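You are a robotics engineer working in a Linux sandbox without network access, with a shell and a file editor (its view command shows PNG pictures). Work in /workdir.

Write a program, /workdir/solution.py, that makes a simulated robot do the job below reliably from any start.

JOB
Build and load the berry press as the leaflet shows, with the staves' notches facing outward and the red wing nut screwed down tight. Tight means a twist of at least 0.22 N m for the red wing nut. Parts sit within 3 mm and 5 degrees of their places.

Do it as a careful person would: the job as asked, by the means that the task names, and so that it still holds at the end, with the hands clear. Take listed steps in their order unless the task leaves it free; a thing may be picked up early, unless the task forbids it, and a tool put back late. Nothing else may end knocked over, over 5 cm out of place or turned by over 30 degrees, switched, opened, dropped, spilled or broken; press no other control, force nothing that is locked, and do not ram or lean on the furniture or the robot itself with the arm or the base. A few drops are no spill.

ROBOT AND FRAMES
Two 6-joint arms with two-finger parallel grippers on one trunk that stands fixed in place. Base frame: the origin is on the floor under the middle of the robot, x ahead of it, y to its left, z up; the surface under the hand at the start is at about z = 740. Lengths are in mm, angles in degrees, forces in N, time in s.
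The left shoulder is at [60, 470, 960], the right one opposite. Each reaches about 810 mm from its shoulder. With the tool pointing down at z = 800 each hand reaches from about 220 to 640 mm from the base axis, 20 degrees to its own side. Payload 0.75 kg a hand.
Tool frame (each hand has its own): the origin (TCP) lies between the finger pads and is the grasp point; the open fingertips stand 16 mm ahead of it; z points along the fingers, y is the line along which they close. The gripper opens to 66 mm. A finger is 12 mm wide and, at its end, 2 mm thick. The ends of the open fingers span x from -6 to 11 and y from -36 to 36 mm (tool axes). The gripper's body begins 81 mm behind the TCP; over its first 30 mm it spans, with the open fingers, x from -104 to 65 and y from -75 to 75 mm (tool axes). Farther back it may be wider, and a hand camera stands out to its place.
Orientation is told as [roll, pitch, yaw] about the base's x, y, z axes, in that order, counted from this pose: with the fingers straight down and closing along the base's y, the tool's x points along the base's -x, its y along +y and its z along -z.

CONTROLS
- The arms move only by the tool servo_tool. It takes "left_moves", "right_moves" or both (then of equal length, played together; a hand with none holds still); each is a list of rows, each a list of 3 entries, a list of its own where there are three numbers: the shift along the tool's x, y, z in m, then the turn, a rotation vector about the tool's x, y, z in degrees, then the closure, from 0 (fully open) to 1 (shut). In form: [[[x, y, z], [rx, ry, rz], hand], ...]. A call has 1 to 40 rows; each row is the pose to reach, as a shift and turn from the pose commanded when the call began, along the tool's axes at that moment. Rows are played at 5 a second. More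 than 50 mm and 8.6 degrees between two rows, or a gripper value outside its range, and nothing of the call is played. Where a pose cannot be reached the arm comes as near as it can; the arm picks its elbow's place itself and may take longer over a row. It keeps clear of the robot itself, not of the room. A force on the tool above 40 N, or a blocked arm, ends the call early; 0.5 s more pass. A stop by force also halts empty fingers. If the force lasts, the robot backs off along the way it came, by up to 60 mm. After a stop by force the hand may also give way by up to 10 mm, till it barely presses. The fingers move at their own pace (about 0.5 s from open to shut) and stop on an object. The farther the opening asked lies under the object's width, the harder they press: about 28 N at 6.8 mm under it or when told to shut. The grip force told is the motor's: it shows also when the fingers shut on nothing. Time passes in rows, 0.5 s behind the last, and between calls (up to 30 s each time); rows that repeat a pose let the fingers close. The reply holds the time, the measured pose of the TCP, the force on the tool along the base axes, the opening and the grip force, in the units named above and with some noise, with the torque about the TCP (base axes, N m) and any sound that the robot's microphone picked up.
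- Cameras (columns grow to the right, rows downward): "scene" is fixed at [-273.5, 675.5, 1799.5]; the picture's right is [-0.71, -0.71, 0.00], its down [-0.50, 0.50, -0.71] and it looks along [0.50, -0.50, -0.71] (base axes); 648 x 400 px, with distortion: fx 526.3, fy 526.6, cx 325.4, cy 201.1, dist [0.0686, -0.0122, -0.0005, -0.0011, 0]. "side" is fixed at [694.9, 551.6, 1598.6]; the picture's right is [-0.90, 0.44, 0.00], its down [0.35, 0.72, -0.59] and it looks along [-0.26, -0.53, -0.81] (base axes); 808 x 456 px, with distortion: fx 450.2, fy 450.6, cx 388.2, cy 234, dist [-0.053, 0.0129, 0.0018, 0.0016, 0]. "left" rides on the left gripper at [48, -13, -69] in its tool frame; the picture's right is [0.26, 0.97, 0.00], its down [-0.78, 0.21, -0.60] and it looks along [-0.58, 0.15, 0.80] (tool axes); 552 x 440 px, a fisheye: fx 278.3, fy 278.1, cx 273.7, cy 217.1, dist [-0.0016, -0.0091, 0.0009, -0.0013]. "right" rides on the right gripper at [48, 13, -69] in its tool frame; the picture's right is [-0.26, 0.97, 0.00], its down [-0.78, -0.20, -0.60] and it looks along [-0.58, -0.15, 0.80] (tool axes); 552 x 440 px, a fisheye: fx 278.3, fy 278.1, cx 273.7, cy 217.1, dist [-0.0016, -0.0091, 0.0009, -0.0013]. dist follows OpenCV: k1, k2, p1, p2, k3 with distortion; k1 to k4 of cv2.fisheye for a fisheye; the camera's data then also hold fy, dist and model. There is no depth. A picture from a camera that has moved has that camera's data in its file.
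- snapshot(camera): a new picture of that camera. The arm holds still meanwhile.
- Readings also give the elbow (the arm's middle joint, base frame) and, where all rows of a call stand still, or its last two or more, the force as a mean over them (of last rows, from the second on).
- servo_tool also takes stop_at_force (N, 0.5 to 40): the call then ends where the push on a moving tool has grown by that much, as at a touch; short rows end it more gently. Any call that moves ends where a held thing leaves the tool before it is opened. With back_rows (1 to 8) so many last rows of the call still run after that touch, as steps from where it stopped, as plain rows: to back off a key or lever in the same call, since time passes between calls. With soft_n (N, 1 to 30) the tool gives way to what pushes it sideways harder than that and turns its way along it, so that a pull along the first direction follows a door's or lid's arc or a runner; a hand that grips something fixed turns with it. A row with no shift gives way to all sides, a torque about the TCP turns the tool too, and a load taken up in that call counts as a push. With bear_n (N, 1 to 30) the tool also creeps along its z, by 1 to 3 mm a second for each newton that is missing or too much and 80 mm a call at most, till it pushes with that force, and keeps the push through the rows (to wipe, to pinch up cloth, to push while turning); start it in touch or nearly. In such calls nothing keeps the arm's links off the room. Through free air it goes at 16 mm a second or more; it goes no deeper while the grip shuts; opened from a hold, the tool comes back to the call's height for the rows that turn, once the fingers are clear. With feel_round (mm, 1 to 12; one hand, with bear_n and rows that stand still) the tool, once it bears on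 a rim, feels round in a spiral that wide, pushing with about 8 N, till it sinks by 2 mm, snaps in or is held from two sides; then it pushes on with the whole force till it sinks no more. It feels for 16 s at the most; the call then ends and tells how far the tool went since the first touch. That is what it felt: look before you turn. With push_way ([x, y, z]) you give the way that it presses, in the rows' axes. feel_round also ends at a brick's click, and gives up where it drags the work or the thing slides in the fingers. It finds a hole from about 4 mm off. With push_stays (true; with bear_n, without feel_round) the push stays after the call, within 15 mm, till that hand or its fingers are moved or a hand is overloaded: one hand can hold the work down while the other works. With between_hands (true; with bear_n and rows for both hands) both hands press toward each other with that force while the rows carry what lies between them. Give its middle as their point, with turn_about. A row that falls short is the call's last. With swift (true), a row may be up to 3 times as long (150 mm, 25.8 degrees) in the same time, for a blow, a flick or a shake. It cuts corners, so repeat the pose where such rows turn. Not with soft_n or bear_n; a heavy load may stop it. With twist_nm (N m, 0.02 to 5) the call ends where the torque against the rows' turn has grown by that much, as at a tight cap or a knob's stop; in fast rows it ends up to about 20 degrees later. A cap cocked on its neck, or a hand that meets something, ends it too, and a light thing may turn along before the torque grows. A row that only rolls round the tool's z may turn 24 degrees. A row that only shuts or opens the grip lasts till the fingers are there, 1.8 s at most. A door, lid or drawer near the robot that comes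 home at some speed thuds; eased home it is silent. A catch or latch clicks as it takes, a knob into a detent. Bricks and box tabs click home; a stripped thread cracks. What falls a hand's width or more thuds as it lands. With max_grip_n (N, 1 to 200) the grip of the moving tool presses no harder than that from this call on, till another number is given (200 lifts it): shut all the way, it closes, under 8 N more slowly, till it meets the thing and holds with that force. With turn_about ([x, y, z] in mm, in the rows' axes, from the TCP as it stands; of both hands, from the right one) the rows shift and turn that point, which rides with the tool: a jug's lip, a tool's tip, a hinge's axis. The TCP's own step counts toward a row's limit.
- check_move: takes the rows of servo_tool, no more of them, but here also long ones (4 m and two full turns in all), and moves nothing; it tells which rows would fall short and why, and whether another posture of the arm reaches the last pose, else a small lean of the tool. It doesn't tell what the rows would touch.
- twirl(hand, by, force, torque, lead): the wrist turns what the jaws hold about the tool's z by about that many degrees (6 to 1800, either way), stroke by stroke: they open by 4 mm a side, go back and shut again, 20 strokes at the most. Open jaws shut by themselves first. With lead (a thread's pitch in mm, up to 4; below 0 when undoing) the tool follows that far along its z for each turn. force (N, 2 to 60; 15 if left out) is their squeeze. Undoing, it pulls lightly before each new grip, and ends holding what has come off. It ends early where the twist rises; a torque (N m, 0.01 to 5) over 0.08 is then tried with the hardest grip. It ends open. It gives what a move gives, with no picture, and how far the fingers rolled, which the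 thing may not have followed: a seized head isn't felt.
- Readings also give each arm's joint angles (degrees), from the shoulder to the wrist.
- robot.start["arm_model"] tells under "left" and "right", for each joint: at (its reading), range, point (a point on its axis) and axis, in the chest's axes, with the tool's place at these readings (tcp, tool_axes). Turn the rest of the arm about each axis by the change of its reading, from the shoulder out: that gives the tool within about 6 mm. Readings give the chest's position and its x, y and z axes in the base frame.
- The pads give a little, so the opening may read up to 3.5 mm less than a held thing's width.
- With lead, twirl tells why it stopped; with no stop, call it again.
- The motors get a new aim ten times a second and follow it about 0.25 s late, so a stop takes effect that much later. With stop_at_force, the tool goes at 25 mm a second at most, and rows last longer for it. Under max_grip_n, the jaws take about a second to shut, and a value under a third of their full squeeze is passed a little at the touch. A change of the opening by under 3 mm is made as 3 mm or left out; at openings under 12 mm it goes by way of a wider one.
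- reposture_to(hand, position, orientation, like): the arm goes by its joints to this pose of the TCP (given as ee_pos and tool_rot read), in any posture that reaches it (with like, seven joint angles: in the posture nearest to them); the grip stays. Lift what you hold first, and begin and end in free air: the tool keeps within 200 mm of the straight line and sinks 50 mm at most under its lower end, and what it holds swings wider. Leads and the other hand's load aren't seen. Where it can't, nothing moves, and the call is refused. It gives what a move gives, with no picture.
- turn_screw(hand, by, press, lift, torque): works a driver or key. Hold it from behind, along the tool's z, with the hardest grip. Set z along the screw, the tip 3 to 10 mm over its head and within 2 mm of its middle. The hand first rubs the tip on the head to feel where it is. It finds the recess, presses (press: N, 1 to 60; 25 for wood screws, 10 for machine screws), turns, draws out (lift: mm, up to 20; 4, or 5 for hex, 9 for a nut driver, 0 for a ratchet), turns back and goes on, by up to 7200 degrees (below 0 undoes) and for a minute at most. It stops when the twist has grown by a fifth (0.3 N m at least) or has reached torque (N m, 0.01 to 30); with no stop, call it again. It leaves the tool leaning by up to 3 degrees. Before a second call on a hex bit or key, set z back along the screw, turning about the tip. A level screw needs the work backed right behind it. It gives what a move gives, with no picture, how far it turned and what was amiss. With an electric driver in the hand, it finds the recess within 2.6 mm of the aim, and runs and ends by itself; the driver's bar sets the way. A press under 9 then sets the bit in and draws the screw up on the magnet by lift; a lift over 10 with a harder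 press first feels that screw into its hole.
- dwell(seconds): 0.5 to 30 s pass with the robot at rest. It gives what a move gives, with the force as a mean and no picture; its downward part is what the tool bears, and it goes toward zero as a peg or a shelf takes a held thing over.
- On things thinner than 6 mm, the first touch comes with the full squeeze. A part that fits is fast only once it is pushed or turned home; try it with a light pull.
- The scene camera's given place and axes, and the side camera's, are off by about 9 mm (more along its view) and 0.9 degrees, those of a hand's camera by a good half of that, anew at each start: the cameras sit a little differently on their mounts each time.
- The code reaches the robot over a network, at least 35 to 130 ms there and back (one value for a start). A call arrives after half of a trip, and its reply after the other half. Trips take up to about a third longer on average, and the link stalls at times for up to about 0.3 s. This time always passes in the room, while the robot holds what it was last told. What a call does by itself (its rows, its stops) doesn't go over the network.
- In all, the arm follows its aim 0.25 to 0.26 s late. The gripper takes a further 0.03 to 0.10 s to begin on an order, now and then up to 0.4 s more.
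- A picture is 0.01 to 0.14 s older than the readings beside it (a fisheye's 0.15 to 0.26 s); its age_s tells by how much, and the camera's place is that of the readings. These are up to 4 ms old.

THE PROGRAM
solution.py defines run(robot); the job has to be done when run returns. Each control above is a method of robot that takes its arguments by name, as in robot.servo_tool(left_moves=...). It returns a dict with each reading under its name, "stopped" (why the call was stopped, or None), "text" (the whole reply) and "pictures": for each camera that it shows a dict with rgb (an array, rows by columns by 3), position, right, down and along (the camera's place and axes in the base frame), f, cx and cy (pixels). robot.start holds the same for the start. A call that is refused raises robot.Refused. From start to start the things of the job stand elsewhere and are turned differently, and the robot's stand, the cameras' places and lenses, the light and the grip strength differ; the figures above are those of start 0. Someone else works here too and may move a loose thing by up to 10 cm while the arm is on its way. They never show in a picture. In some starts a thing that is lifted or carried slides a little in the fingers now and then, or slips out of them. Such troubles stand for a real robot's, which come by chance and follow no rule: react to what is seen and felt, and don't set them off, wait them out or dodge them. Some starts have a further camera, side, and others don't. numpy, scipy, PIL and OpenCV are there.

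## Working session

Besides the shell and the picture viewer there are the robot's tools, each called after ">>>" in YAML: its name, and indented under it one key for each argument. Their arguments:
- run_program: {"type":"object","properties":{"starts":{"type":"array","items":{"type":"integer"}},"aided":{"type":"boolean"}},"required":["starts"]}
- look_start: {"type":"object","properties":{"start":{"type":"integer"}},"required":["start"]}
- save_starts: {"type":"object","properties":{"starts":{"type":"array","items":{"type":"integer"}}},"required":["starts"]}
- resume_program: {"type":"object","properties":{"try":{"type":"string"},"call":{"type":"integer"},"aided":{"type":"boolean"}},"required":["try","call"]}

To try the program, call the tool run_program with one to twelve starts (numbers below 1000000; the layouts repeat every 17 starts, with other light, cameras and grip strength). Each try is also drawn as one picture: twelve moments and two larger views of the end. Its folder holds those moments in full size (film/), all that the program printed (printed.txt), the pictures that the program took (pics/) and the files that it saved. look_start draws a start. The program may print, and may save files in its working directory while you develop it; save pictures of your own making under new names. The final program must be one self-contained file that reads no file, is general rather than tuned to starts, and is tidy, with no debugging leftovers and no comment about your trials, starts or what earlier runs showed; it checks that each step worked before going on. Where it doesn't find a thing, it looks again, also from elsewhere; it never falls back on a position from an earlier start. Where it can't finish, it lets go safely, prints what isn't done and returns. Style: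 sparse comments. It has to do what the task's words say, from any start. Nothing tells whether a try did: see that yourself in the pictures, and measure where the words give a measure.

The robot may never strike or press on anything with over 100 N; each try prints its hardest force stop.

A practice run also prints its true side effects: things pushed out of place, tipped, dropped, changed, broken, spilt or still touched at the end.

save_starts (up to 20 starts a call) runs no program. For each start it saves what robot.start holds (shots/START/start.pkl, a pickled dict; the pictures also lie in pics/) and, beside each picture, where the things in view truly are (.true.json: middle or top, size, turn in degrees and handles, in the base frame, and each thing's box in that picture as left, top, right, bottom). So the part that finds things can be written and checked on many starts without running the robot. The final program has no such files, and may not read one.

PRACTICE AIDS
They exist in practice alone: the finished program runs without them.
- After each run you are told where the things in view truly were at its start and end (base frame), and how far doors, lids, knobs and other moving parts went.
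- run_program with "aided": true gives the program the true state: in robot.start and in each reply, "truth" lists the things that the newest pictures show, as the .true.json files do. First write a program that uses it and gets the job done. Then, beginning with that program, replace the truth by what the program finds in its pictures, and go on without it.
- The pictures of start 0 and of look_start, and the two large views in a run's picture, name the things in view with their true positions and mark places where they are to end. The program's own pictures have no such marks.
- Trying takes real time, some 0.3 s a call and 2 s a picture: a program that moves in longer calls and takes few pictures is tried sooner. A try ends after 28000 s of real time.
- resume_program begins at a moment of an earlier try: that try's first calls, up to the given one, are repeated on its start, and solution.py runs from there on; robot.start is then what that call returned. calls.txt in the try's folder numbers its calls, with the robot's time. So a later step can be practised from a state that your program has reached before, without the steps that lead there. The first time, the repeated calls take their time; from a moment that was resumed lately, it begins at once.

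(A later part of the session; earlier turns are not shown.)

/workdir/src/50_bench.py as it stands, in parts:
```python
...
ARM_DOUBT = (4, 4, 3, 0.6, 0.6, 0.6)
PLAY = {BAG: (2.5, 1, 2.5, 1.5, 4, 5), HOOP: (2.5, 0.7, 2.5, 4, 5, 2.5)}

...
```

View /workdir/tmp/a.png

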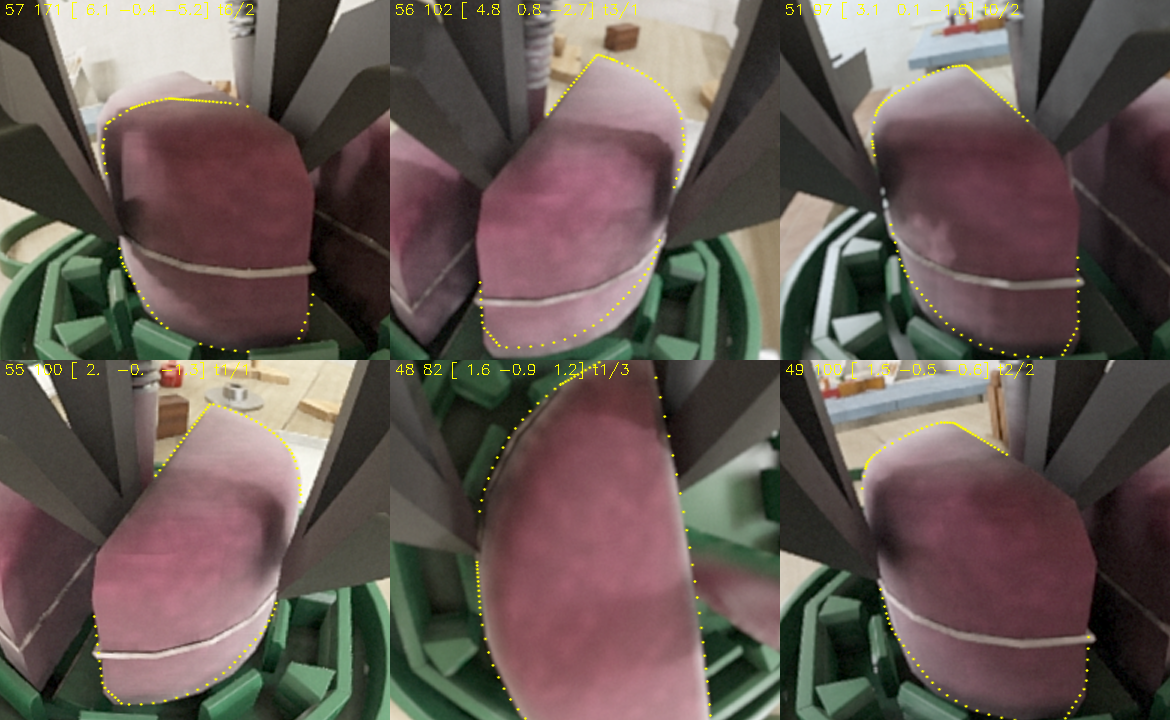

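```bash
cd /workdir && sed -i 's/PLAY = {BAG: (2.5, 1, 2.5, 1.5, 4, 5)/PLAY = {BAG: (1.0, 1, 2.5, 1.5, 4, 5)/' src/50_bench.py && W=140 ./lg 027_start54 | awk '/^\[34[0-9] /{f=1} /^\[376 /{exit} f' | tail -n +3 | head -40;  W=140 ./lg 027_start54 | grep "aim" | awk '{printf "%s ", $4}'; echo; W=140 ./lg 027_start58 | awk '/^\[36[5-9] /{f=1} /^\[391 /{exit} f'
```

```text
[343 585] aim 0.50 [0.6 -0.5 0.8 0.2 0.1 0]
[343 585] gate [-0.6 0 -0.3 -0.6 0.2 0]
[344 588] sunk to 7.50 [-0.3 -0.1 -7.3 -0.5 0.4 0] [2.3 -1.3 3.7]
[345 589] sunk to -2.00 [-1.1 0.7 1 -0.4 0.4 -0.1] [1.4 0.6 7.6]
[350 596] PLACED stave score 0.67 [-0.1 -0.6 0.6 0.2 0.2]
[350 596] seated stave score 0.67 [-0.1 -0.6 0.6 0.2 0.2] TRUE [-0.5 0.1 0.5] yaw -0.0 tilt 0 base [-5.5 0.3]
[350 596] plan stave 3 cost 12.6 18 [19]
[350 596] move left 19 lean 40 [596.8 107.4 748] [291.4 102.9 790] True
[351 602] arrived [0.4 2.8 -4.9 0.4 0.1 0.1]
[352 602] sight stave score 0.70 merit 0.37 [-0.2 0.8 0 0 -0.3 0] [5.7 1.2 3.3 -0.2 -0.2 0.1]
[354 605] settled [0.1 0.4 -0.5 -0.5 0.1 0.1]
[355 607] settled [1.3 -0.1 -1.2 -0.4 -0.2 -0.1]
[356 609] gripped 7.30 8.60 33.40 [-0.5 0 1.1 0.3 0.1 0]
[358 616] arrived [1.3 -1 -1 0.2 -0.3 0]
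[359 616] grip 0.69 0.69 [-0.6 0 -0.6 -0.1 -0.8 -0.7]
[359 616] aim 0.40 TRIES 26 [0.9 3.9 5.8 0.2 0.5 0.1]
[360 622] settled [0.1 -0.6 -0.8 0 0.1 -0.2]
[361 622] grip 0.65 0.65 [-0.1 0 0 0 0.1 -0.2]
[361 622] aim 0.43 [-0.1 -0.6 0 0 0 0]
[361 622] gate [-0.1 -0.2 -0.7 0 0.3 0]
[362 624] sunk to 7.50 [-1.3 3.5 -21.5 0.8 0 -1] [1.7 3 22.9]
[362 624] SNAGGED (0.664587770423365, 1.1175032041418584)
[364 628] arrived [2.5 -1.2 -0.1 0.1 -0.3 0]
[365 628] grip 0.70 0.70 [0 0 0.4 -0.4 -0.5 -0.3]
[365 628] aim 0.40 TRIES 26 [0.8 2.4 3.9 0.1 0.4 0]
[367 635] settled [0.4 -0.4 -0.7 -0.2 0.2 0.1]
[368 635] grip 0.65 0.65 [0 0 0 0.1 0.4 -0.1]
[368 635] aim 0.45 [-0.4 0.5 -0.6 0 0 0]
[368 635] gate [0 -0.8 -0.1 -0.1 0.7 0.2]
[369 638] sunk to 7.50 [-1.1 -4.1 -7.4 -0.1 0.7 0] [2.9 -1.8 4.4]
[370 639] sunk to -2.00 [-1.8 -2.9 -3.9 0.1 0.5 -0.3] [2.4 1.1 12.3]
[371 640] sunk to -2.00 [-2.1 -2 -3.6 0.5 0.1 -1] [2.5 1.7 18.9]
0.72 0.74 0.75 0.70 0.68 0.68 0.72 0.63 0.67 0.61 0.63 0.68 0.70 0.71 0.55 0.54 0.70 0.70 0.59 0.60 0.58 0.64 0.50 0.63 0.62 0.49 0.50 0.40 0.43 0.40 0.45 0.58 0.58 0.66 0.66 0.58 0.59 0.65 0.63 0.60 0.58 0.59 0.59 0.58 0.65 0.62 0.62 0.66 0.65 0.60 0.55 0.57 0.57 0.57 0.56 0.55 
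[366 657] arrived [2.1 0.4 0.1 -0.1 -0.2 0.4]
[367 657] sight stave score 0.65 merit 0.23 [0.1 1.4 0 0.8 -0.3 -2.8] [4 3.2 0.4 -0.1 -0.8 0.4]
[370 661] settled [0.4 -0.1 -0.9 -0.2 0 0]
[371 664] settled [1.2 -0.3 -1.3 0 0.4 -0.1]
[372 665] gripped 7.40 8.60 30.90 [-1.1 0.4 1.1 0 -0.5 0.1]
[374 673] arrived [2.7 0.2 1.1 0.1 -0.2 0.3]
[375 673] grip 0.74 0.76 [-0.3 0 -0.2 -0.3 0.4 -0.8]
[375 673] aim 0.67 [0.6 0.2 0.4 0 0.1 0.1]
[378 677] settled [-0.6 0.1 1.3 0.3 0.3 -0.1]
[379 677] grip 0.75 0.75 [0.1 0.1 0 -0.2 0 -0.3]
[379 677] aim 0.67 [0 -0.1 0.2 0.1 0 -0.1]
[379 677] gate [-0.4 0.3 1.2 0.3 0.2 0.3]
[380 680] sunk to 7.50 [-2.1 4.7 -16 1.1 0.4 0.5] [2.9 -4.5 15.5]
[380 680] SNAGGED (1.069142482694548, 1.2859059983248415)
[382 685] arrived [0.6 -1.6 0.5 0.1 -0.3 -0.1]
[383 685] grip 0.71 0.71 [0.1 0 0 -0.4 0.9 -0.3]
[383 685] aim 0.66 [0.2 0.3 0.1 0 0 0.1]
[385 688] settled [0.1 -0.4 1.1 0.3 -0.1 -0.1]
[386 688] grip 0.76 0.75 [0.1 0.1 0 0 0.1 0]
[386 688] aim 0.66 [0 0.1 0.6 -0.1 0 0]
[386 688] gate [0.1 -0.3 0.6 0.4 -0.1 -0.1]
[387 690] sunk to 7.50 [-0.3 -0.3 -9.1 0.4 -0.2 -0.2] [0.8 -1.8 4.2]
[388 692] sunk to -2.00 [-0.4 -0.5 1.3 0.5 -0.2 -0.2] [1.4 -2.6 6.8]
[392 696] PLACED stave score 0.69 [0.1 0 -0.9 1.3 -1]
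[392 696] seated stave score 0.69 [0.1 0 -0.9 1.3 -1] TRUE [-0.4 -0.4 0.5] yaw 1.7 tilt 0 base [-5 2.2]
[392 696] plan stave 2 cost 2.0 18 [58, 40, 40]
[392 696] move left 0 lean 0 [515.8 295.2 748] [312.7 100.4 790] True
[394 704] arrived [3.1 0.3 1.8 -0.3 -0.5 0.1]
[395 704] sight stave score 0.66 merit 0.30 [-0.2 -0.2 0 -0.2 0.4 -1.2] [7 2 0.7 0.2 0.2 0.2]
[397 708] settled [-1 -0.2 -0.5 0 0.7 0]
[398 710] settled [1 0 -0.2 -0.1 0 0]
[399 711] gripped 7.40 8.60 30.60 [-0.8 0.1 0.3 -0.1 0 0.1]
[401 719] arrived [-0.6 -1.4 1 -0.1 -0.3 -0.1]
[402 719] grip 0.70 0.72 [-0.2 0 0.2 -0.6 1 -0.1]
[402 719] aim 0.54 [-0.5 0.8 -0.9 -0.1 -0.1 -0.1]
[403 721] settled [-0.2 -0.1 1 0.3 0 -0.1]
[404 721] grip 0.71 0.71 [-0.3 0.1 0.2 -0.1 -0.2 0.1]
[404 721] aim 0.51 [0.3 -0.4 0.3 0.1 -0.1 0.1]
[404 721] gate [-0.6 0.2 0.4 0.3 0.3 -0.2]
[405 723] sunk to 7.50 [-0.7 2.2 -12.3 0.4 0.3 -0.1] [-0.3 -0.2 11.9]
[406 725] sunk to -2.00 [-0.7 0.6 1.7 0.1 0.3 0] [1.7 -2.7 13.3]
[410 729] PLACED stave score 0.66 [-1.3 -0.3 1.5 0.3 -0.3]
[410 729] seated stave score 0.66 [-1.3 -0.3 1.5 0.3 -0.3] TRUE [-0.8 0.3 0.5] yaw -0.3 tilt 0 base [-5 2.2]
[410 729] plan stave 4 cost 1.9 23 [58, 48]
[410 729] move left 11 lean 0 [513.7 251.3 748] [247.8 65.5 790] True
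[412 735] arrived [0.1 2.2 0.7 -0.1 0 0.2]
[413 735] sight stave score 0.65 merit 0.33 [-0.2 1.4 0 1.4 -0.4 -3.3] [7.7 1.9 0.3 0.1 -0.3 0.4]
[416 739] settled [0.7 0.5 0.4 -0.1 -0.2 0]
[417 741] settled [-1 0.8 -1.4 0 0.1 0]
[418 743] gripped 7.40 8.60 30.50 [1 -0.7 1.2 0 -0.1 0]
[420 750] arrived [0.7 0.7 -1.4 -0.1 -0.4 0.1]
[421 750] grip 0.67 0.70 [-1.6 0 -0.6 -0.3 0.2 -0.8]
[421 750] aim 0.56 [-0.1 -0.4 -0.3 0 0 0.2]
[424 754] settled [-0.5 -0.4 0.8 -0.1 0.1 0.1]
[425 754] grip 0.69 0.69 [0 0 0 0 -0.1 -0.1]
[425 754] aim 0.57 [0 0 -0.2 0 0 0]
[425 754] gate [-0.4 -0.3 1.1 0 0 0.2]
[426 757] sunk to 7.50 [-0.8 -0.5 -8.3 -0.1 0.1 0.3] [-0.6 -0.9 3.4]
[427 758] sunk to -2.00 [-0.8 -1 1.8 0 0.1 0.3] [0.4 -1.5 7]
[431 762] PLACED stave score 0.68 [1 -0.1 0.6 0.8 -0.7]
[431 762] seated stave score 0.68 [1 -0.1 0.6 0.8 -0.7] TRUE [0.3 -0.1 0.5] yaw 0.7 tilt 0 base [-5 2.2]
[431 762] plan stave 3 cost 2.0 20 [58]
[431 762] move left 11 lean 0 [455.8 298.1 748] [274.6 93.5 790] True
[433 768] arrived [4.4 2.7 -0.7 -0.1 -0.2 0.3]
[434 768] sight stave score 0.71 merit 0.37 [-0.1 1.1 0 -0.5 -0.1 -0.5] [7.5 0.6 -0.4 0 -0.1 0]
[436 771] settled [0.4 0.5 -0.5 0.1 0.9 0.1]
[438 775] settled [-0.8 0.2 -1.5 -0.5 0.2 0]
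[439 776] gripped 7.40 8.60 31.10 [-0.4 0.8 1.4 0.7 0.2 0]
[441 782] arrived [-0.6 -0.3 2.4 0 0 0]
[442 782] grip 0.74 0.74 [-0.2 -0.1 -0.4 -0.5 -0.6 -0.5]
[442 782] aim 0.53 [-0.3 0.4 -0.3 0 0.1 -0.2]
[444 786] settled [0.4 0 0.8 -0.1 0 0]
[445 786] grip 0.72 0.73 [0.1 0 -0.2 0 0 -0.2]
[445 786] aim 0.53 [0 -0.2 0.3 0.1 0 0.1]
[445 786] gate [0.5 0.1 0.8 -0.2 0 0.2]
[446 788] sunk to 7.50 [-0.7 -1 -6 -0.3 0 0.1] [1.9 -1.9 4.6]
[447 789] sunk to -2.00 [-1 -0.4 0 -0.3 0 0.2] [2.3 -4.6 10.2]
[451 793] PLACED stave score 0.62 [0.3 0 -0.1 0.6 -0.9]
[451 793] seated stave score 0.62 [0.3 0 -0.1 0.6 -0.9] TRUE [-0.4 0.5 0.5] yaw 0.7 tilt 0 base [-5 2.2]
[451 793] MARK stave real 934
[451 793] plan hoop 0 cost 2.3 119 [53]
[451 793] move left 2 lean 0 [323.9 280 740] [304.3 38.3 867.6] True
[453 801] arrived [3 0.3 -1.7 -0.2 -0.2 0]
[454 801] sight hoop score 0.60 merit 0.37 [-2.5 1.7 0 0 0 -1.2] [-1.1 0.8 1.9 -0.2 0.8 0]
[455 803] settled [-0.9 0.7 -1.4 0.2 0.3 0]
[457 806] settled [0.6 -0.7 -1.2 -0.7 0.1 0]
[458 808] gripped 5.20 6 31.40 [-0.2 0.8 1.3 0.8 -0.1 0]
[460 814] arrived [-0.8 -1.5 -2.4 0.5 0.2 0]
[461 814] grip 0.43 0.58 [0.3 0.6 -0.7 -0.5 0.1 2.4]
[461 814] aim 0.62 [-0.4 0.5 1.5 0 -0.4 -0.3]
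[465 820] settled [-0.2 0.6 -1.6 0 0.2 0]
[466 820] grip 0.62 0.62 [0.2 0 -0.4 0 0.3 0.1]
[466 820] aim 0.64 [0.4 0.2 0.2 -0.1 0.2 0]
[466 820] gate [-0.6 0.5 -1.3 -0.2 0.1 -0.1]
[467 823] sunk to 8.50 [-1.4 1.8 -11.3 0 0.2 -0.2] [0.2 -1.2 1.1]
[472 829] PLACED hoop score 0.49 [1.1 -0.6 -1.9 0.6 1.4]
[472 829] seated hoop score 0.49 [0.9 -0.3 0 0 1.6] TRUE [0.3 -1.3 -0.6] yaw 1.7 tilt 0 base [-5 2.2]
[472 829] MARK hoop real 969
[472 829] plan half board 0 cost 5.9 21 [105, 78]
[472 829] move right 14 lean 24 [420.8 -511.7 740] [331.4 43.2 852] True
[473 834] arrived [-0.9 -2 2.4 0.1 -1.1 0]
[474 837] arrived [-5.3 0.1 -3.6 -0.1 0.5 -0.1]
[475 837] sight half board score 0.73 merit 0.45 [-0.9 -1 0 0 0 -0.2] [0.5 0.4 0.3 0.1 0.3 0]
[477 840] settled [-0.7 0.7 0.3 0.1 0.1 -0.1]
[479 843] settled [0.6 0.5 1.7 0.1 0.2 -0.1]
[480 844] gripped 14.60 15 31.00 [-0.1 -0.5 -1.8 -0.2 -0.4 0.1]
[482 854] arrived [0 1.8 12.4 0.6 -0.8 0.2]
[483 854] grip 0.70 0.72 [-0.6 0.1 1.3 0 0.1 0.5]
[483 854] aim 0.57 [0.3 -2.1 0.6 0.1 0.2 -0.5]
[487 861] settled [0.5 0.3 2.3 0.1 0 -0.4]
[488 861] grip 0.67 0.68 [0.1 0 0.9 0 -0.2 0.1]
[488 861] aim 0.58 [-0.3 1.3 0.1 0 0 0.4]
[488 861] gate [0.7 -0.8 1.4 0.3 0.1 -0.9]
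[489 862] settled [0 0.2 1.7 0.7 0.1 -0.2]
[490 862] grip 0.68 0.69 [-0.1 0 0.3 -0.1 -0.3 0]
[490 862] aim 0.57 [0 0 -0.1 0 0 0.1]
[490 862] gate [0 0.2 1.5 1 0.2 -0.3]
[491 864] sunk to 32 [0.1 1 -33.8 1.1 0.2 -0.3] [-1.6 -0.8 0]
[494 868] settled [-0.2 0.2 -0.7 0.9 0.3 0]
[495 869] sunk to 32 [-1.8 -0.6 -33.3 0.7 0.6 0.2] [-0.1 1.1 0.7]
[499 873] settled [-0.1 1 -1 1.2 0.3 -0.1]
[500 875] sunk to 32 [-0.1 2 -30 1.2 0.2 0] [5 6.6 2.4]
[501 876] sunk to 29 [-0.1 2 -29.7 1.2 0.2 0] [-10 -12.6 -1.1]
[502 876] grip 0.69 0.71 [0.1 0 0.3 0 0.2 -0.1]
[504 878] settled [-0.1 -0.3 -1.4 0.7 0.3 0]
[505 880] sunk to 24 [-0.3 0.6 -21.8 0.9 0.4 0.1] [4.9 7.1 3.1]
[506 880] grip 0.67 0.67 [0.1 0 0.2 -0.1 0.1 0]
[506 880] settled [-0.3 0.6 0 0.9 0.4 0.1]
[507 882] sunk to 18 [-0.8 -0.2 -21.5 0.6 0.6 0] [1.8 1 2.9]
[508 882] grip 0.68 0.68 [0.2 0 0 -0.1 0.3 -0.1]
[508 882] settled [-0.8 -0.2 0 0.6 0.6 0]
[509 883] settled [0.5 -0.3 0.2 0.1 0.1 0.2]
[510 883] grip 0.68 0.68 [0.1 0 -0.1 -0.1 0.1 0]
[510 883] aim 0.62 [0.1 0.2 0.6 0 -0.2 -0.1]
[510 883] gate [0.4 -0.4 -0.3 0.2 0.1 0.3]
[511 886] sunk to 0.50 [-0.9 -1.6 -1.6 0 -0.1 0.4] [6.8 7.9 6.1]
[514 889] settled [0 -0.7 0.1 -0.1 -0.2 0]
[519 895] PLACED half board score 0.84 [-0.1 0 -0.4 1.8 -0.2]
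[519 895] seated half board score 0.78 [0 -0.4 0 0 -0.2] TRUE [-0.5 0.8 0] yaw 0.7 tilt 0 base [-5 2.2]
[519 895] plan half board 1 cost 4.3 53 [80]
[519 895] move right 23 lean 12 [269.7 -502.2 740] [277.2 33.4 852] True
[520 901] arrived [3.2 1.4 1.4 0.2 -0.4 -0.2]
[521 901] sight half board score 0.66 merit 0.23 [-2.8 -0.5 0 0 0 1.9] [0.9 0.9 -0.8 0.1 0 0]
[522 903] settled [0.6 -0.1 0.7 0 0 0]
[523 905] settled [-1 0.3 -1.2 -0.1 -0.1 -0.1]
[524 906] gripped 14.40 15 31.30 [1.1 -0.4 0.9 0.2 -0.2 0.1]
[526 915] arrived [0.2 -0.3 -0.4 -0.3 0.2 0]
[527 915] grip 0.54 0.64 [0.6 0.1 -1.1 -0.4 -1.1 -1.8]
[527 915] aim 0.56 [-0.4 1.1 2.3 -0.5 0.3 -0.2]
[528 918] settled [-0.2 0.2 2 0.1 -0.1 0]
[529 918] grip 0.54 0.54 [0 0 0.1 -0.1 -0.2 0]
[529 918] aim 0.58 [-0.3 -0.4 -0.4 0.1 0 0.4]
[529 918] gate [0.3 0.3 2.3 -0.2 -0.3 -0.3]
[530 920] sunk to 32 [-0.1 0.1 -37.4 -0.1 -0.2 -0.3] [1.5 3.2 3.6]
[530 920] settled [-0.1 0.1 0 -0.1 -0.2 -0.3]
[531 921] sunk to 32 [0.4 1.3 -33.4 0.2 -0.3 -0.3] [1.1 5.5 2.4]
[533 923] settled [-0.1 -0.3 1.5 -0.3 -0.2 0]
[534 924] sunk to 32 [-0.1 -0.2 -32 -0.3 -0.2 0] [3.7 9.8 0.2]
[535 926] sunk to 29 [-0.5 -1.3 -30.7 -0.6 0 0] [0.2 2.1 3.7]
[536 926] grip 0.51 0.53 [0.1 0 0 0 0.4 -0.1]
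[540 930] settled [0.3 0.1 0.6 -0.3 -0.2 0]
[541 932] sunk to 24 [0.1 0.8 -22.9 -0.2 -0.2 0] [-3.2 -11.2 -0.9]
[542 932] grip 0.51 0.52 [-0.1 0 0 0.1 -0.1 -0.1]
[542 932] settled [0.1 0.8 0 -0.2 -0.2 0]
[543 933] sunk to 18 [-0.5 0.1 -19.9 -0.2 -0.1 -0.1] [-0.6 -2.8 2.2]
[544 933] grip 0.48 0.48 [0 0 0 0 -0.1 0]
[544 933] settled [-0.5 0.1 0 -0.2 -0.1 -0.1]
[545 935] settled [-0.5 -0.4 -0.9 -0.1 0 0.2]
[546 935] grip 0.50 0.52 [0 0 0 0 0.1 0.1]
[546 935] aim 0.56 [-0.3 0.1 -0.2 0.1 -0.1 -0.1]
[546 935] gate [-0.4 -0.5 -0.8 -0.2 0.2 0.2]
[547 937] sunk to 0.50 [0.2 -0.7 -2.1 -0.3 0.2 0.2] [-0.6 3.9 6.4]
[547 937] settled [0.2 -0.7 0 -0.3 0.2 0.2]
[552 943] PLACED half board score 0.64 [0.9 0.5 0.3 1.9 0]
[552 943] mate half board score 0.58 [0.2 -0.4 0 0 -1.1] TRUE [-0.5 0.8 0] yaw 0.7 tilt 0 base [-5 2.2]
[552 943] seated half board score 0.64 [0.8 0.2 0 0 0] 
[552 943] plan hoop 0 cost 7.7 119 [24]
[552 943] move left 61 lean 0 [304.2 37.4 867.6] [304.3 38.3 867.6] True
[553 950] arrived [-0.6 0.1 3.8 0 -0.9 0]
[554 954] arrived [2.3 0.3 2.1 0 -0.3 -0.1]
[555 954] sight hoop score 0.44 merit 0.14 [0.8 2.1 -0.5 -0.5 -0.2 -2.1] [-0.1 0.4 0.2 -0.2 0 0]
[556 956] settled [0.4 -0.4 0.1 0.1 0.1 0.2]
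[557 957] settled [-0.3 0.4 0.5 0.1 0.1 -0.3]
[558 959] gripped 21.60 21 31.10 [-0.1 -0.2 -0.8 0 -0.1 0.4]
[561 962] settled [0.2 0.2 1 -0.3 0.2 0.3]
[562 962] grip 0.35 0.35 [0 0 -0.3 0.2 0.8 0.3]
[562 962] aim 0.64 [-0.3 -1 -0.3 0.4 -0.1 -0.1]
[562 962] gate [0.1 0.9 3.2 -1.5 0.4 0.1]
[563 964] sunk to 0.50 [-0.1 1.3 -0.4 -1.4 0.4 0.1] [1.6 -4.5 -7.9]
[568 970] settled [0.2 0.3 0.4 -0.3 0.4 0.3]
[573 976] PLACED hoop score 0.48 [0.1 -0.1 -3 0.5 -0.5]
[573 976] seated hoop score 0.45 [-1 -0.5 0 0 -0.7] TRUE [-1.5 0 -0.6] yaw -0.3 tilt 0 base [-5 2.2]
[573 976] MARK half board real 1148
[573 976] plan block 0 cost 3.1 20 [21, 28]
[573 976] move right 2 lean 12 [428.4 -293.2 740] [308.6 14.7 865.7] True
[574 981] arrived [-3.3 0.2 5.4 0.2 -0.9 -0.1]
[575 984] arrived [-0.5 2.2 1.2 0 0 0]
[576 984] sight block score 0.86 merit 0.66 [1.2 0.8 0 0 0 -0.4] [0.6 -0.2 -2 0.4 0.3 0]
[577 985] settled [0.2 0.3 -1.6 -0.1 0 0]
[579 988] settled [-0.9 -0.5 1.9 -0.7 0.2 -0.3]
[580 990] gripped 54.80 56 31.30 [1.1 0.8 -1.7 0.7 -0.2 0.2]
[582 997] arrived [-2.8 -0.5 -4 -0.5 0.5 -0.1]
[583 997] grip 0.56 0.75 [1.1 0.2 1.9 -0.5 1 -0.3]
[583 997] aim 0.55 [0 -0.1 -0.5 0.3 0 -0.1]
[585 1001] settled [-0.4 -0.6 0.7 -0.1 -0.1 -0.1]
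[586 1001] grip 0.73 0.74 [0 0 0.1 0 0 -0.1]
[586 1001] aim 0.55 [0.2 -0.1 0.2 0 0.1 -0.2]
[586 1001] gate [-0.5 -0.4 0.5 -0.1 -0.2 0.1]
[587 1004] sunk to 17 [-1.9 0.5 -19.4 0 -0.2 0.1] [1.3 2.5 3.9]
[588 1005] sunk to 6 [-1.9 3 -5.6 0 -0.2 0.2] [0.9 2.8 3.4]
[590 1008] settled [0.1 0.3 -0.4 0.2 -0.1 -0.1]
[591 1008] grip 0.72 0.73 [-0.1 0 -0.1 -0.1 0.4 -0.1]
[591 1008] aim 0.54 [-0.2 0.2 0.1 0 0.1 0.1]
[591 1008] gate [0.2 0.2 -0.4 0.6 0 -0.1]
[592 1010] sunk to 0.50 [-0.7 -1 -1.4 0.3 0.2 0] [1.9 3.7 7.2]
[593 1011] settled [-0.1 -0.2 -0.4 0.6 0.1 -0.2]
[598 1016] PLACED block score 0.76 [-0.6 0.9 0.7 0.9 -0.1]
[598 1016] seated block score 0.76 [-0.8 0.7 0 0 0.5] 
[598 1016] plan block 1 cost 8.3 20 [21]
[598 1016] move left 8 lean 40 [537.7 -12.6 740] [300 61.9 865.7] True
[599 1021] arrived [-1.4 0.1 4.1 -0.1 -1.1 -0.2]
[600 1026] arrived [-1.3 3.9 -10.2 0.6 0.7 -0.1]
[601 1026] sight block score 0.81 merit 0.57 [1.3 -0.7 0 0 0 -0.4] [0.5 -0.4 -1.5 0 -0.4 0]
[603 1029] settled [-0.3 0.5 0.4 0.2 0 -0.1]
[606 1033] settled [-0.6 0.8 -1.1 0.3 0 -0.2]
[607 1035] gripped 54.80 56 31.20 [1 -2.1 2.4 -0.7 -0.2 0.1]
[609 1041] arrived [-0.3 1.2 1.2 0.1 -0.2 0]
[610 1041] grip 0.29 0.68 [-1.7 -0.2 -1.8 0.4 -2 0]
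[610 1041] aim 0.59 [-1.1 0.3 -0.8 -0.2 0.2 -0.3]
[613 1046] settled [0.1 0.4 1.6 -0.2 0.1 0]
[614 1046] grip 0.67 0.67 [-0.1 0 0 0 0 0]
[614 1046] aim 0.55 [0.4 0 0.6 -0.1 0.1 -0.1]
[614 1046] gate [-0.2 0.4 1.1 -0.2 0.1 0]
[615 1049] sunk to 17 [-0.7 -0.7 -18.3 -0.2 0.4 0.2] [0.4 -1 4.4]
[616 1051] sunk to 6 [-1.7 0.6 -6.1 -0.3 0.4 0.4] [0.4 -2.1 4.5]
[617 1052] settled [-0.5 -0.2 -1.7 0.1 -0.1 0]
[618 1052] grip 0.55 0.64 [-0.9 -0.1 -0.1 0.2 -2.3 -0.3]
[618 1052] aim 0.57 [-0.5 -0.1 -0.7 0 0 -0.1]
[618 1052] gate [0 0.1 -0.9 2.3 0.5 0.4]
[621 1056] settled [-0.4 -0.2 -0.1 0.5 -0.4 -0.3]
[622 1056] grip 0.66 0.67 [-0.1 0 0 -0.1 -0.1 0]
[622 1056] aim 0.56 [0.4 0.1 0.4 0 -0.1 -0.1]
[622 1056] gate [-0.8 -0.3 -0.5 0.6 -0.4 -0.2]
[623 1058] sunk to 0.50 [-1.4 0.6 -1.5 0.9 -0.2 -0.1] [1 -0.3 6.3]
[627 1062] settled [0.2 0.8 -0.3 0.8 -0.3 0.3]
[632 1068] PLACED block score 0.66 [-0.6 0.7 0.1 2.6 -0.4]
[632 1068] seated block score 0.57 [-1.4 0.5 0 0 0.1] TRUE [-1.1 0.2 0.3] yaw 0.7 tilt 0 base [-5 2.2]
[632 1068] mate block score 0.69 [-1.9 0.3 0 0 -0.4] 
[632 1068] MARK block real 1245
[632 1068] plan plate 0 cost 2.1 21 [10]
[632 1068] move right 2 lean 12 [541.5 -445.6 740] [304.3 38.3 901.7] True
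[633 1073] arrived [-2.6 -1.8 4.6 0.4 -1.2 -0.1]
[634 1076] arrived [0.4 0.4 -1.3 0.2 -0.1 -0.1]
[635 1076] sight plate score 0.57 merit 0.36 [-1.1 -0.7 0 0 0 0] [0.5 0.4 -1.8 -0.1 0.4 0]
[637 1079] settled [0.7 0.9 -0.1 -0.4 -0.6 0.1]
[639 1082] settled [0 -0.1 -1.8 0.3 0.3 0.1]
[640 1084] gripped 31.60 31.60 30.70 [0.3 -0.4 1.8 -0.4 -0.4 0.1]
[642 1092] arrived [-1.8 -0.1 -7.7 -0.7 0.7 0.2]
[643 1092] grip 0.52 0.53 [-0.4 0.1 -1.2 0.1 0.3 0]
[643 1092] aim 0.56 [0.8 -0.7 0.8 0.2 0.2 -0.3]
[646 1097] settled [0 0.4 -1.5 -0.2 0 0]
[647 1097] grip 0.49 0.49 [0.1 0 -0.2 0 -0.2 0]
[647 1097] aim 0.54 [-0.3 -0.3 0.1 0.2 -0.3 0.1]
[647 1097] gate [0.2 0.5 -1.4 -0.7 0.2 -0.1]
[648 1099] sunk to 53.30 [-0.6 -1 -63.1 -1.1 0.4 -0.1] [7.1 13.4 0.3]
[649 1100] settled [-0.2 -0.1 1.5 -0.8 0.3 -0.1]
[650 1101] sunk to 53.30 [-0.1 0.2 -57.8 -0.7 0.2 -0.1] [5.1 11.2 1.4]
[650 1101] settled [-0.1 0.2 0 -0.7 0.2 -0.1]
[651 1102] sunk to 53.30 [0.1 0 -55.2 -0.6 0.2 0] [6.3 11.4 1.6]
[651 1102] settled [0.1 0 0 -0.6 0.2 0]
[652 1103] sunk to 53.30 [0.1 0.1 -54.7 -0.6 0.2 0.1] [3.4 5.4 -0.6]
[652 1103] settled [0.1 0.1 0 -0.6 0.2 0.1]
[653 1104] sunk to 53.30 [0.1 0.3 -52.5 -0.6 0.2 0.1] [4.9 10 3.1]
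[654 1105] sunk to 49 [0.1 0.8 -49.1 -0.6 0.1 0] [4.4 10.6 1]
[655 1106] sunk to 43 [0.3 0.7 -44.5 -0.6 0.1 0] [3.8 8.2 1.1]
[656 1108] sunk to 30 [1.1 1.8 -28 -0.4 -0.1 0.1] [1 2.4 1.6]
[657 1111] sunk to -2.00 [-0.2 0.9 -2.3 -0.4 0 0.2] [2.4 4.4 10.9]
[658 1112] sunk to -2.00 [-0.3 0.8 -2.3 -0.6 0.1 0.3] [3.9 7.4 12.2]
[663 1118] PLACED plate score 0.44 [0.1 -0.4 2.3 0.5 0]
[663 1118] seated plate score 0.44 [0.1 -0.4 2.3 0.5 0] 
[663 1118] MARK plate real 1308
[663 1118] plan wing nut 0 cost 2.6 47 [15]
[663 1118] move right 4 lean 24 [547.2 -222.5 740] [304.3 38.3 935] True
[664 1124] arrived [1 -2.1 -0.4 0.2 0.2 -0.3]
[665 1124] sight wing nut score 0.71 merit 0.66 [4.2 3.6 0 0 0 -1.2] [2.1 1.3 -0.7 0.3 0.1 0]
[666 1125] settled [0.2 -0.7 0.1 -0.1 0.1 0]
[667 1127] settled [0.6 -0.9 1.1 0 0 0]
[668 1129] gripped 33.60 33.20 30.70 [0 1.2 -0.9 0.1 -0.1 0]
[670 1136] arrived [0.6 0.7 -8 -1 0.5 0.1]
[671 1136] grip 0.35 0.52 [1 0.1 2 0.7 -0.1 0.2]
[671 1136] aim 0.57 [0.6 0 0.4 0.1 0.1 0.1]
[677 1144] settled [0.5 0.1 -1.5 -0.4 0 0]
[678 1144] grip 0.50 0.50 [0 0 0 0 -0.1 0]
[678 1144] aim 0.56 [-0.2 0.2 0 0.1 0 0.1]
[678 1144] gate [0.7 -0.2 -1.4 -0.5 0 -0.2]
[679 1147] sunk to 20.00 [-0.3 -0.4 -29.6 -0.6 0.2 -0.2] [-1.4 1.1 2.5]
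[679 1147] settled [-0.3 -0.4 0 -0.6 0.2 -0.2]
[680 1148] sunk to 20.00 [-0.3 -0.4 -27.4 -0.7 0.3 -0.2] [1.2 2.8 2.7]
[680 1148] settled [-0.3 -0.4 0 -0.7 0.3 -0.2]
[681 1149] sunk to 20.00 [-0.4 -0.3 -23.3 -0.7 0.3 -0.2] [1.3 2.3 2.8]
[681 1149] settled [-0.4 -0.3 0 -0.7 0.3 -0.2]
[682 1150] sunk to 20.00 [-1.3 -0.8 -21.1 -0.7 0.3 -0.2] [0.5 1.6 2.6]
[683 1151] settled [-0.5 0.4 0.6 -0.5 -0.1 0.4]
[684 1152] sunk to 20.00 [-0.3 0.4 -20.5 -0.5 -0.1 0.4] [1.3 1.3 -1.2]
[685 1154] sunk to 11 [0.1 0.7 -12.3 -0.7 -0.1 0.5] [0.7 0.9 1.4]
[686 1155] sunk to 1 [-0.4 0.3 0.8 -0.5 -0.4 0.6] [0.7 3.7 5.5]
[691 1162] PLACED wing nut score 0.65 [0.7 0.4 -2.2 0.1 0]
[691 1162] seated wing nut score 0.65 [0.7 0.4 -2.2 0.1 0] 
[691 1162] MARK wing nut real 1365
[693 1167] arrived [-2.2 0.1 2.2 -0.3 -0.9 -0.2]
[694 1171] arrived [-2.7 -1.2 0.4 -0.3 -0.1 -0.1]
[696 1172] nut 0.49 [-0.1 0 191.7 -0.1 0.5 148] [-2 4] [0.9 -5.3]
[698 1174] settled [-0.6 -0.2 -0.9 -0.4 0.6 -0.1]
[700 1177] settled [-0.4 -0.7 -0.4 -0.1 -0.2 0.3]
[703 1185] stroke 294.80 33.60 [0 0.3 0] [1.1 -3 0] [0.03, 0.22, 0.08] False
[708 1192] nut 0.61 [-0.4 0.2 191.4 -1.6 1.3 -143.6] [2 4] [-0.4 -0.8]
[710 1195] settled [-0.2 -0.6 1.8 0.1 -0.1 -0.2]
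[712 1198] settled [0.9 0.3 -1.3 0.2 -0.2 0]
[714 1203] stroke 184.07 33.60 [0.1 -0.2 0.9] [-4 7 -2] [0.23, -0.13, 0.03] False
[719 1209] nut 0.57 [-0.4 0.4 190.5 1.6 1 30.7] [0 0] [0.2 -1.6]
[720 1210] settled [0.5 -0.1 -0.1 0 -0.1 0.2]
[721 1213] settled [0 -0.5 -0.2 0.1 0 -0.2]
[723 1218] stroke 178.33 33.60 [0.6 -0.9 -2.2] [-1.1 -1.8 -0.7] [0.19, 0.18, 0.09] False
[728 1224] nut 0.54 [-0.5 0.3 189.4 -1.4 2.2 -147.5] [0 0] [0.1 0.1]
[728 1224] settled [-0.2 1 0.2 0.2 0.6 0.7]
[730 1227] settled [-0.4 0 -0.2 0.3 0 0.3]
[732 1233] stroke 179.53 33.60 [-0.3 0.1 -0.6] [-2.4 4.6 0] [-0.09, 0.15, 0.09] False
[737 1240] nut 0.55 [-0.5 0.3 188.8 1.6 1.3 33.4] [0 0] [0.5 0.4]
[739 1242] settled [-0.4 0.4 0.9 0 0 0.1]
[741 1245] settled [-0.7 -0.2 0.6 -0.1 0.5 -0.3]
[743 1251] stroke 181.32 33.60 [-0.4 0.5 -1.5] [-1.1 2.2 0.2] [0.21, 0.33, 0.08] False
[748 1257] nut 0.52 [-0.4 0.4 187.6 -1.4 2 -148.4] [0 0] [0 -0.5]
[748 1257] settled [-0.1 -0.7 -2 -0.4 0.4 0.4]
[751 1262] settled [-0.5 -0.4 0.5 0.1 0 -0.1]
[753 1267] stroke 179.45 33.60 [0.2 -0.3 -1] [-5.8 7.8 -0.1] [0.1, -0.24, 0.04] False
[758 1273] nut 0.53 [-0.5 0.5 187.4 1.8 1.3 31.5] [2 0] [-1.1 -0.6]
[759 1275] settled [-0.7 0.1 0.3 0 0.1 -0.1]
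[760 1277] settled [-0.5 -0.8 -0.3 0.1 0.2 -0.1]
[762 1282] stroke 179.55 33.60 [0.1 0.5 -0.5] [0.2 -1 4.7] [0.21, 0.33, 0.06] False
[767 1288] nut 0.56 [-0.4 0.4 186.1 -1.8 2.2 -148.4] [0 0] [-0.1 -0.4]
[769 1291] settled [-0.1 -0.6 0.4 -0.2 0 -0.1]
[771 1294] settled [-0.1 0.5 2.3 0.1 -0.1 0.1]
[773 1299] stroke 178.96 33.60 [-0.1 0.1 -3.2] [6.1 -11.4 2.6] [0.21, 0.31, 0.05] False
[778 1305] nut 0.54 [-0.4 0.3 184.7 1.4 1 32.6] [0 0] [-0.3 -0.1]
[780 1308] settled [0.5 -0.8 -0.6 0.3 0.1 0]
[782 1311] settled [0.7 -0.3 -0.3 0.1 -0.5 -0.3]
[785 1326] stroke 180.19 33.60 [0.4 -0.7 -0.1] [-2.7 3.8 0.6] [0.34, -0.21, 0.03] False
[790 1332] nut 0.57 [-0.3 0.4 183.7 -1.1 2.1 -148.2] [0 0] [0.2 -0.6]
[792 1335] settled [0.1 0 -0.4 0.4 0.2 0]
[793 1337] settled [0.4 -0.9 1.8 0.1 0 -0.1]
[796 1352] stroke 179.75 33.60 [0.7 -1.2 -3.1] [-3.8 6.1 0.2] [-0.32, -0.11, 0.04] False
[801 1358] nut 0.48 [-0.1 0.3 182.8 1.1 0.4 31.2] [2 0] [-1.8 -0.8]
[804 1361] settled [-0.6 0.7 -0.5 0.4 0.6 0]
[806 1365] settled [-0.5 -0.9 1.5 -0.1 -0.1 -0.1]
[809 1380] stroke 179.10 33.60 [-0.4 0.3 -2.5] [-1.6 2 1] [0.03, -0.05, 0.08] False
[814 1386] nut 0.55 [-0.4 0.3 181.7 -1.3 2.3 -147.6] [0 0] [0.1 0.3]
[814 1386] settled [0.1 0.8 -0.5 -0.1 0.3 0.7]
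[816 1389] settled [-0.5 0.4 -0.3 0.3 0.7 -0.2]
[819 1403] STOPPED stopped in row 19 (left hand): the torque grew by the amount asked; the commanded pose is now the measured one
[819 1403] stroke 140.24 32.60 [2.6 -0.4 0.5] [5 -6.3 3.2] [0.26, 0.18, -0.15] True
[825 1410] nut 0.56 [-0.2 -0.2 181.7 0.6 1.3 93.5] [0 20] [0.8 1.4]
[829 1415] settled [0.5 -0.1 1.3 -0.1 -0.4 0.3]
[831 1418] settled [-0.1 -0.5 0.6 -0.5 -0.2 0]
[833 1425] STOPPED stopped in row 14 (left hand): the torque grew by the amount asked; the commanded pose is now the measured one
[833 1425] stroke 34.77 32.00 [-4.6 1.6 -0.5] [4.9 -6.3 6.7] [-0.25, -0.04, -0.14] True
[838 1430] nut 0.53 [0 -0.3 181.7 -0.7 0.3 89.8] [0 32] [0.2 -0.9]
[839 1434] arrived [-1.9 1.2 4.9 0.3 -0.9 0]
[839 1434] END real 1934
```

```bash
cd /workdir && W=140 ./lg 027_start55 | awk '/plan block/{f=1} /plan plate/{exit} f' | grep "move\|seated\|mate\|fine\|gate\|sunk to 0" | sed 's/tilt 0 base.*//'; for s in 55 56; do W=140 ./lg 027_start$s | grep -B3 -A3 "LOST";  W=140 ./lg 027_start$s | grep "found half"; done
```

```text
[460 764] move right 15 lean 24 [550.4 -88.2 740] [299.4 0 740] False
[476 794] move left 0 lean 0 [299.4 0 740] [439.1 134.2 865.7] True
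[492 822] gate [-0.2 -0.3 0 -2.2 1 -0.9]
[495 824] gate [-0.3 -0.9 0.8 -0.3 0.5 0.2]
[499 830] gate [0.4 0.2 -1.6 -0.6 0.3 0.2]
[500 832] sunk to 0.50 [-0.1 0.5 -2.1 -0.5 0.5 0.2] [-3.3 2.9 4]
[505 837] seated block score 0.63 [1.9 -0.7 0 0 -0.6] AMISS TRUE [2.3 -1 0.3] yaw 0.0 
[505 837] move left 0 lean 0 [438.7 132.2 865.7] [439.1 134.2 865.7] True
[518 852] gate [-0.7 -1.5 0.9 -2 0.5 -0.5]
[524 858] gate [0.4 1.1 0.7 0.2 0 -0.3]
[526 860] gate [-0.4 0.3 0.8 0 0.2 0.1]
[527 862] sunk to 0.50 [-0.7 0.4 -1.9 0.1 0.2 0.1] [-6.4 3.5 3.9]
[532 867] seated block score 0.63 [3.1 0.5 0 0 -2.8] AMISS TRUE [3.6 0.9 0.3] yaw -3.0 
[532 867] move left 0 lean 0 [440 131.2 865.7] [439.1 134.2 865.7] True
[542 879] gate [0.2 1 -2.8 -2.3 0.5 0]
[547 884] gate [0.6 -0.1 -0.3 0.3 -0.5 0.1]
[548 886] sunk to 0.50 [0.6 -0.1 -2.8 0.3 -0.5 0] [0 0.2 7.4]
[553 892] seated block score 0.62 [1.1 0.5 0 0 -1.4] TRUE [1.4 0.2 0.3] yaw -1.0 
[553 892] move right 14 lean 24 [625.7 -164.4 740] [279.4 0 740] False
[576 935] move left 0 lean 0 [279.4 0 740] [432.4 181.7 865.7] True
[588 960] gate [-0.3 0 1.7 -0.4 0 -0.1]
[592 965] gate [0.1 -0.5 -1.3 -0.3 -0.1 0.2]
[593 967] sunk to 0.50 [0.6 -1.2 -1.5 -0.1 0.1 -0.1] [-2.3 1.7 6.5]
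[599 974] mate block score 0.69 [0.2 0.6 0 0 -1.3] TRUE [1.4 0.2 0.3] yaw -2.0 
[599 974] seated block score 0.73 [-1.9 -0.7 0 0 0.2] AMISS 
[599 974] move left 0 lean 0 [433.4 179.9 865.7] [432.4 181.7 865.7] True
[608 984] gate [1.1 -0.3 0.2 -2.4 -0.5 0.3]
[611 987] gate [0.4 -0.5 0 0.3 0 0.1]
[612 990] sunk to 0.50 [-0.2 -0.1 -1.6 0.5 0.2 0.1] [4.4 -1.8 7.1]
[617 995] mate block score 0.69 [0.3 0.7 0 0 -1.5] TRUE [1.4 0.2 0.3] yaw -1.0 
[617 995] seated block score 0.73 [-0.7 0 0 0 0] 
[344 583] arrived [-1.3 -0.4 3.6 0.4 -1 -0.1]
[345 586] arrived [-2.6 1.3 -0.1 0.1 -0.3 0.2]
[346 586] sight half board score 0.03 merit 0.00 [3.8 4.9 0 0 0 2.6] [2.5 1.2 0.1 0 -0.1 0]
[346 586] LOST half board [380.9 -263.9 740]
[347 589] arrived [0 1.2 3.1 0.4 -0.5 0.3]
[348 589] found half board [290.3 -277.7 740 0 0 154.4] 0.91
[348 589] plan half board 0 cost 6.4 13 [99, 91]
[40 59] found half board [380.9 -263.9 740 0 0 152.5] 0.91
[40 59] found half board [532.8 -378.5 740 0 0 -163.1] 0.84
[348 589] found half board [290.3 -277.7 740 0 0 154.4] 0.91
[479 748] arrived [-1.7 0.6 4.4 0.2 -1.1 0.2]
[480 751] arrived [-0.9 1.7 0.8 0.1 -0.2 -0.1]
[481 751] sight half board score 0.13 merit 0.00 [1.1 5.1 0 0 0 5.6] [-2.3 0 0.3 -0.1 0.1 -0.1]
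[481 751] LOST half board [251.5 -193.5 740]
[482 754] arrived [-2.5 -0.3 3.8 0.6 -0.6 0]
[483 754] found half board [286.7 -272.3 740 0 0 -77.9] 0.58
[483 754] plan half board 1 cost 8.6 22 [90]
[40 56] found half board [453.4 -204.5 740 0 0 -79.4] 0.80
[40 56] found half board [251.5 -193.5 740 0 0 -77.5] 0.61
[483 754] found half board [286.7 -272.3 740 0 0 -77.9] 0.58
```

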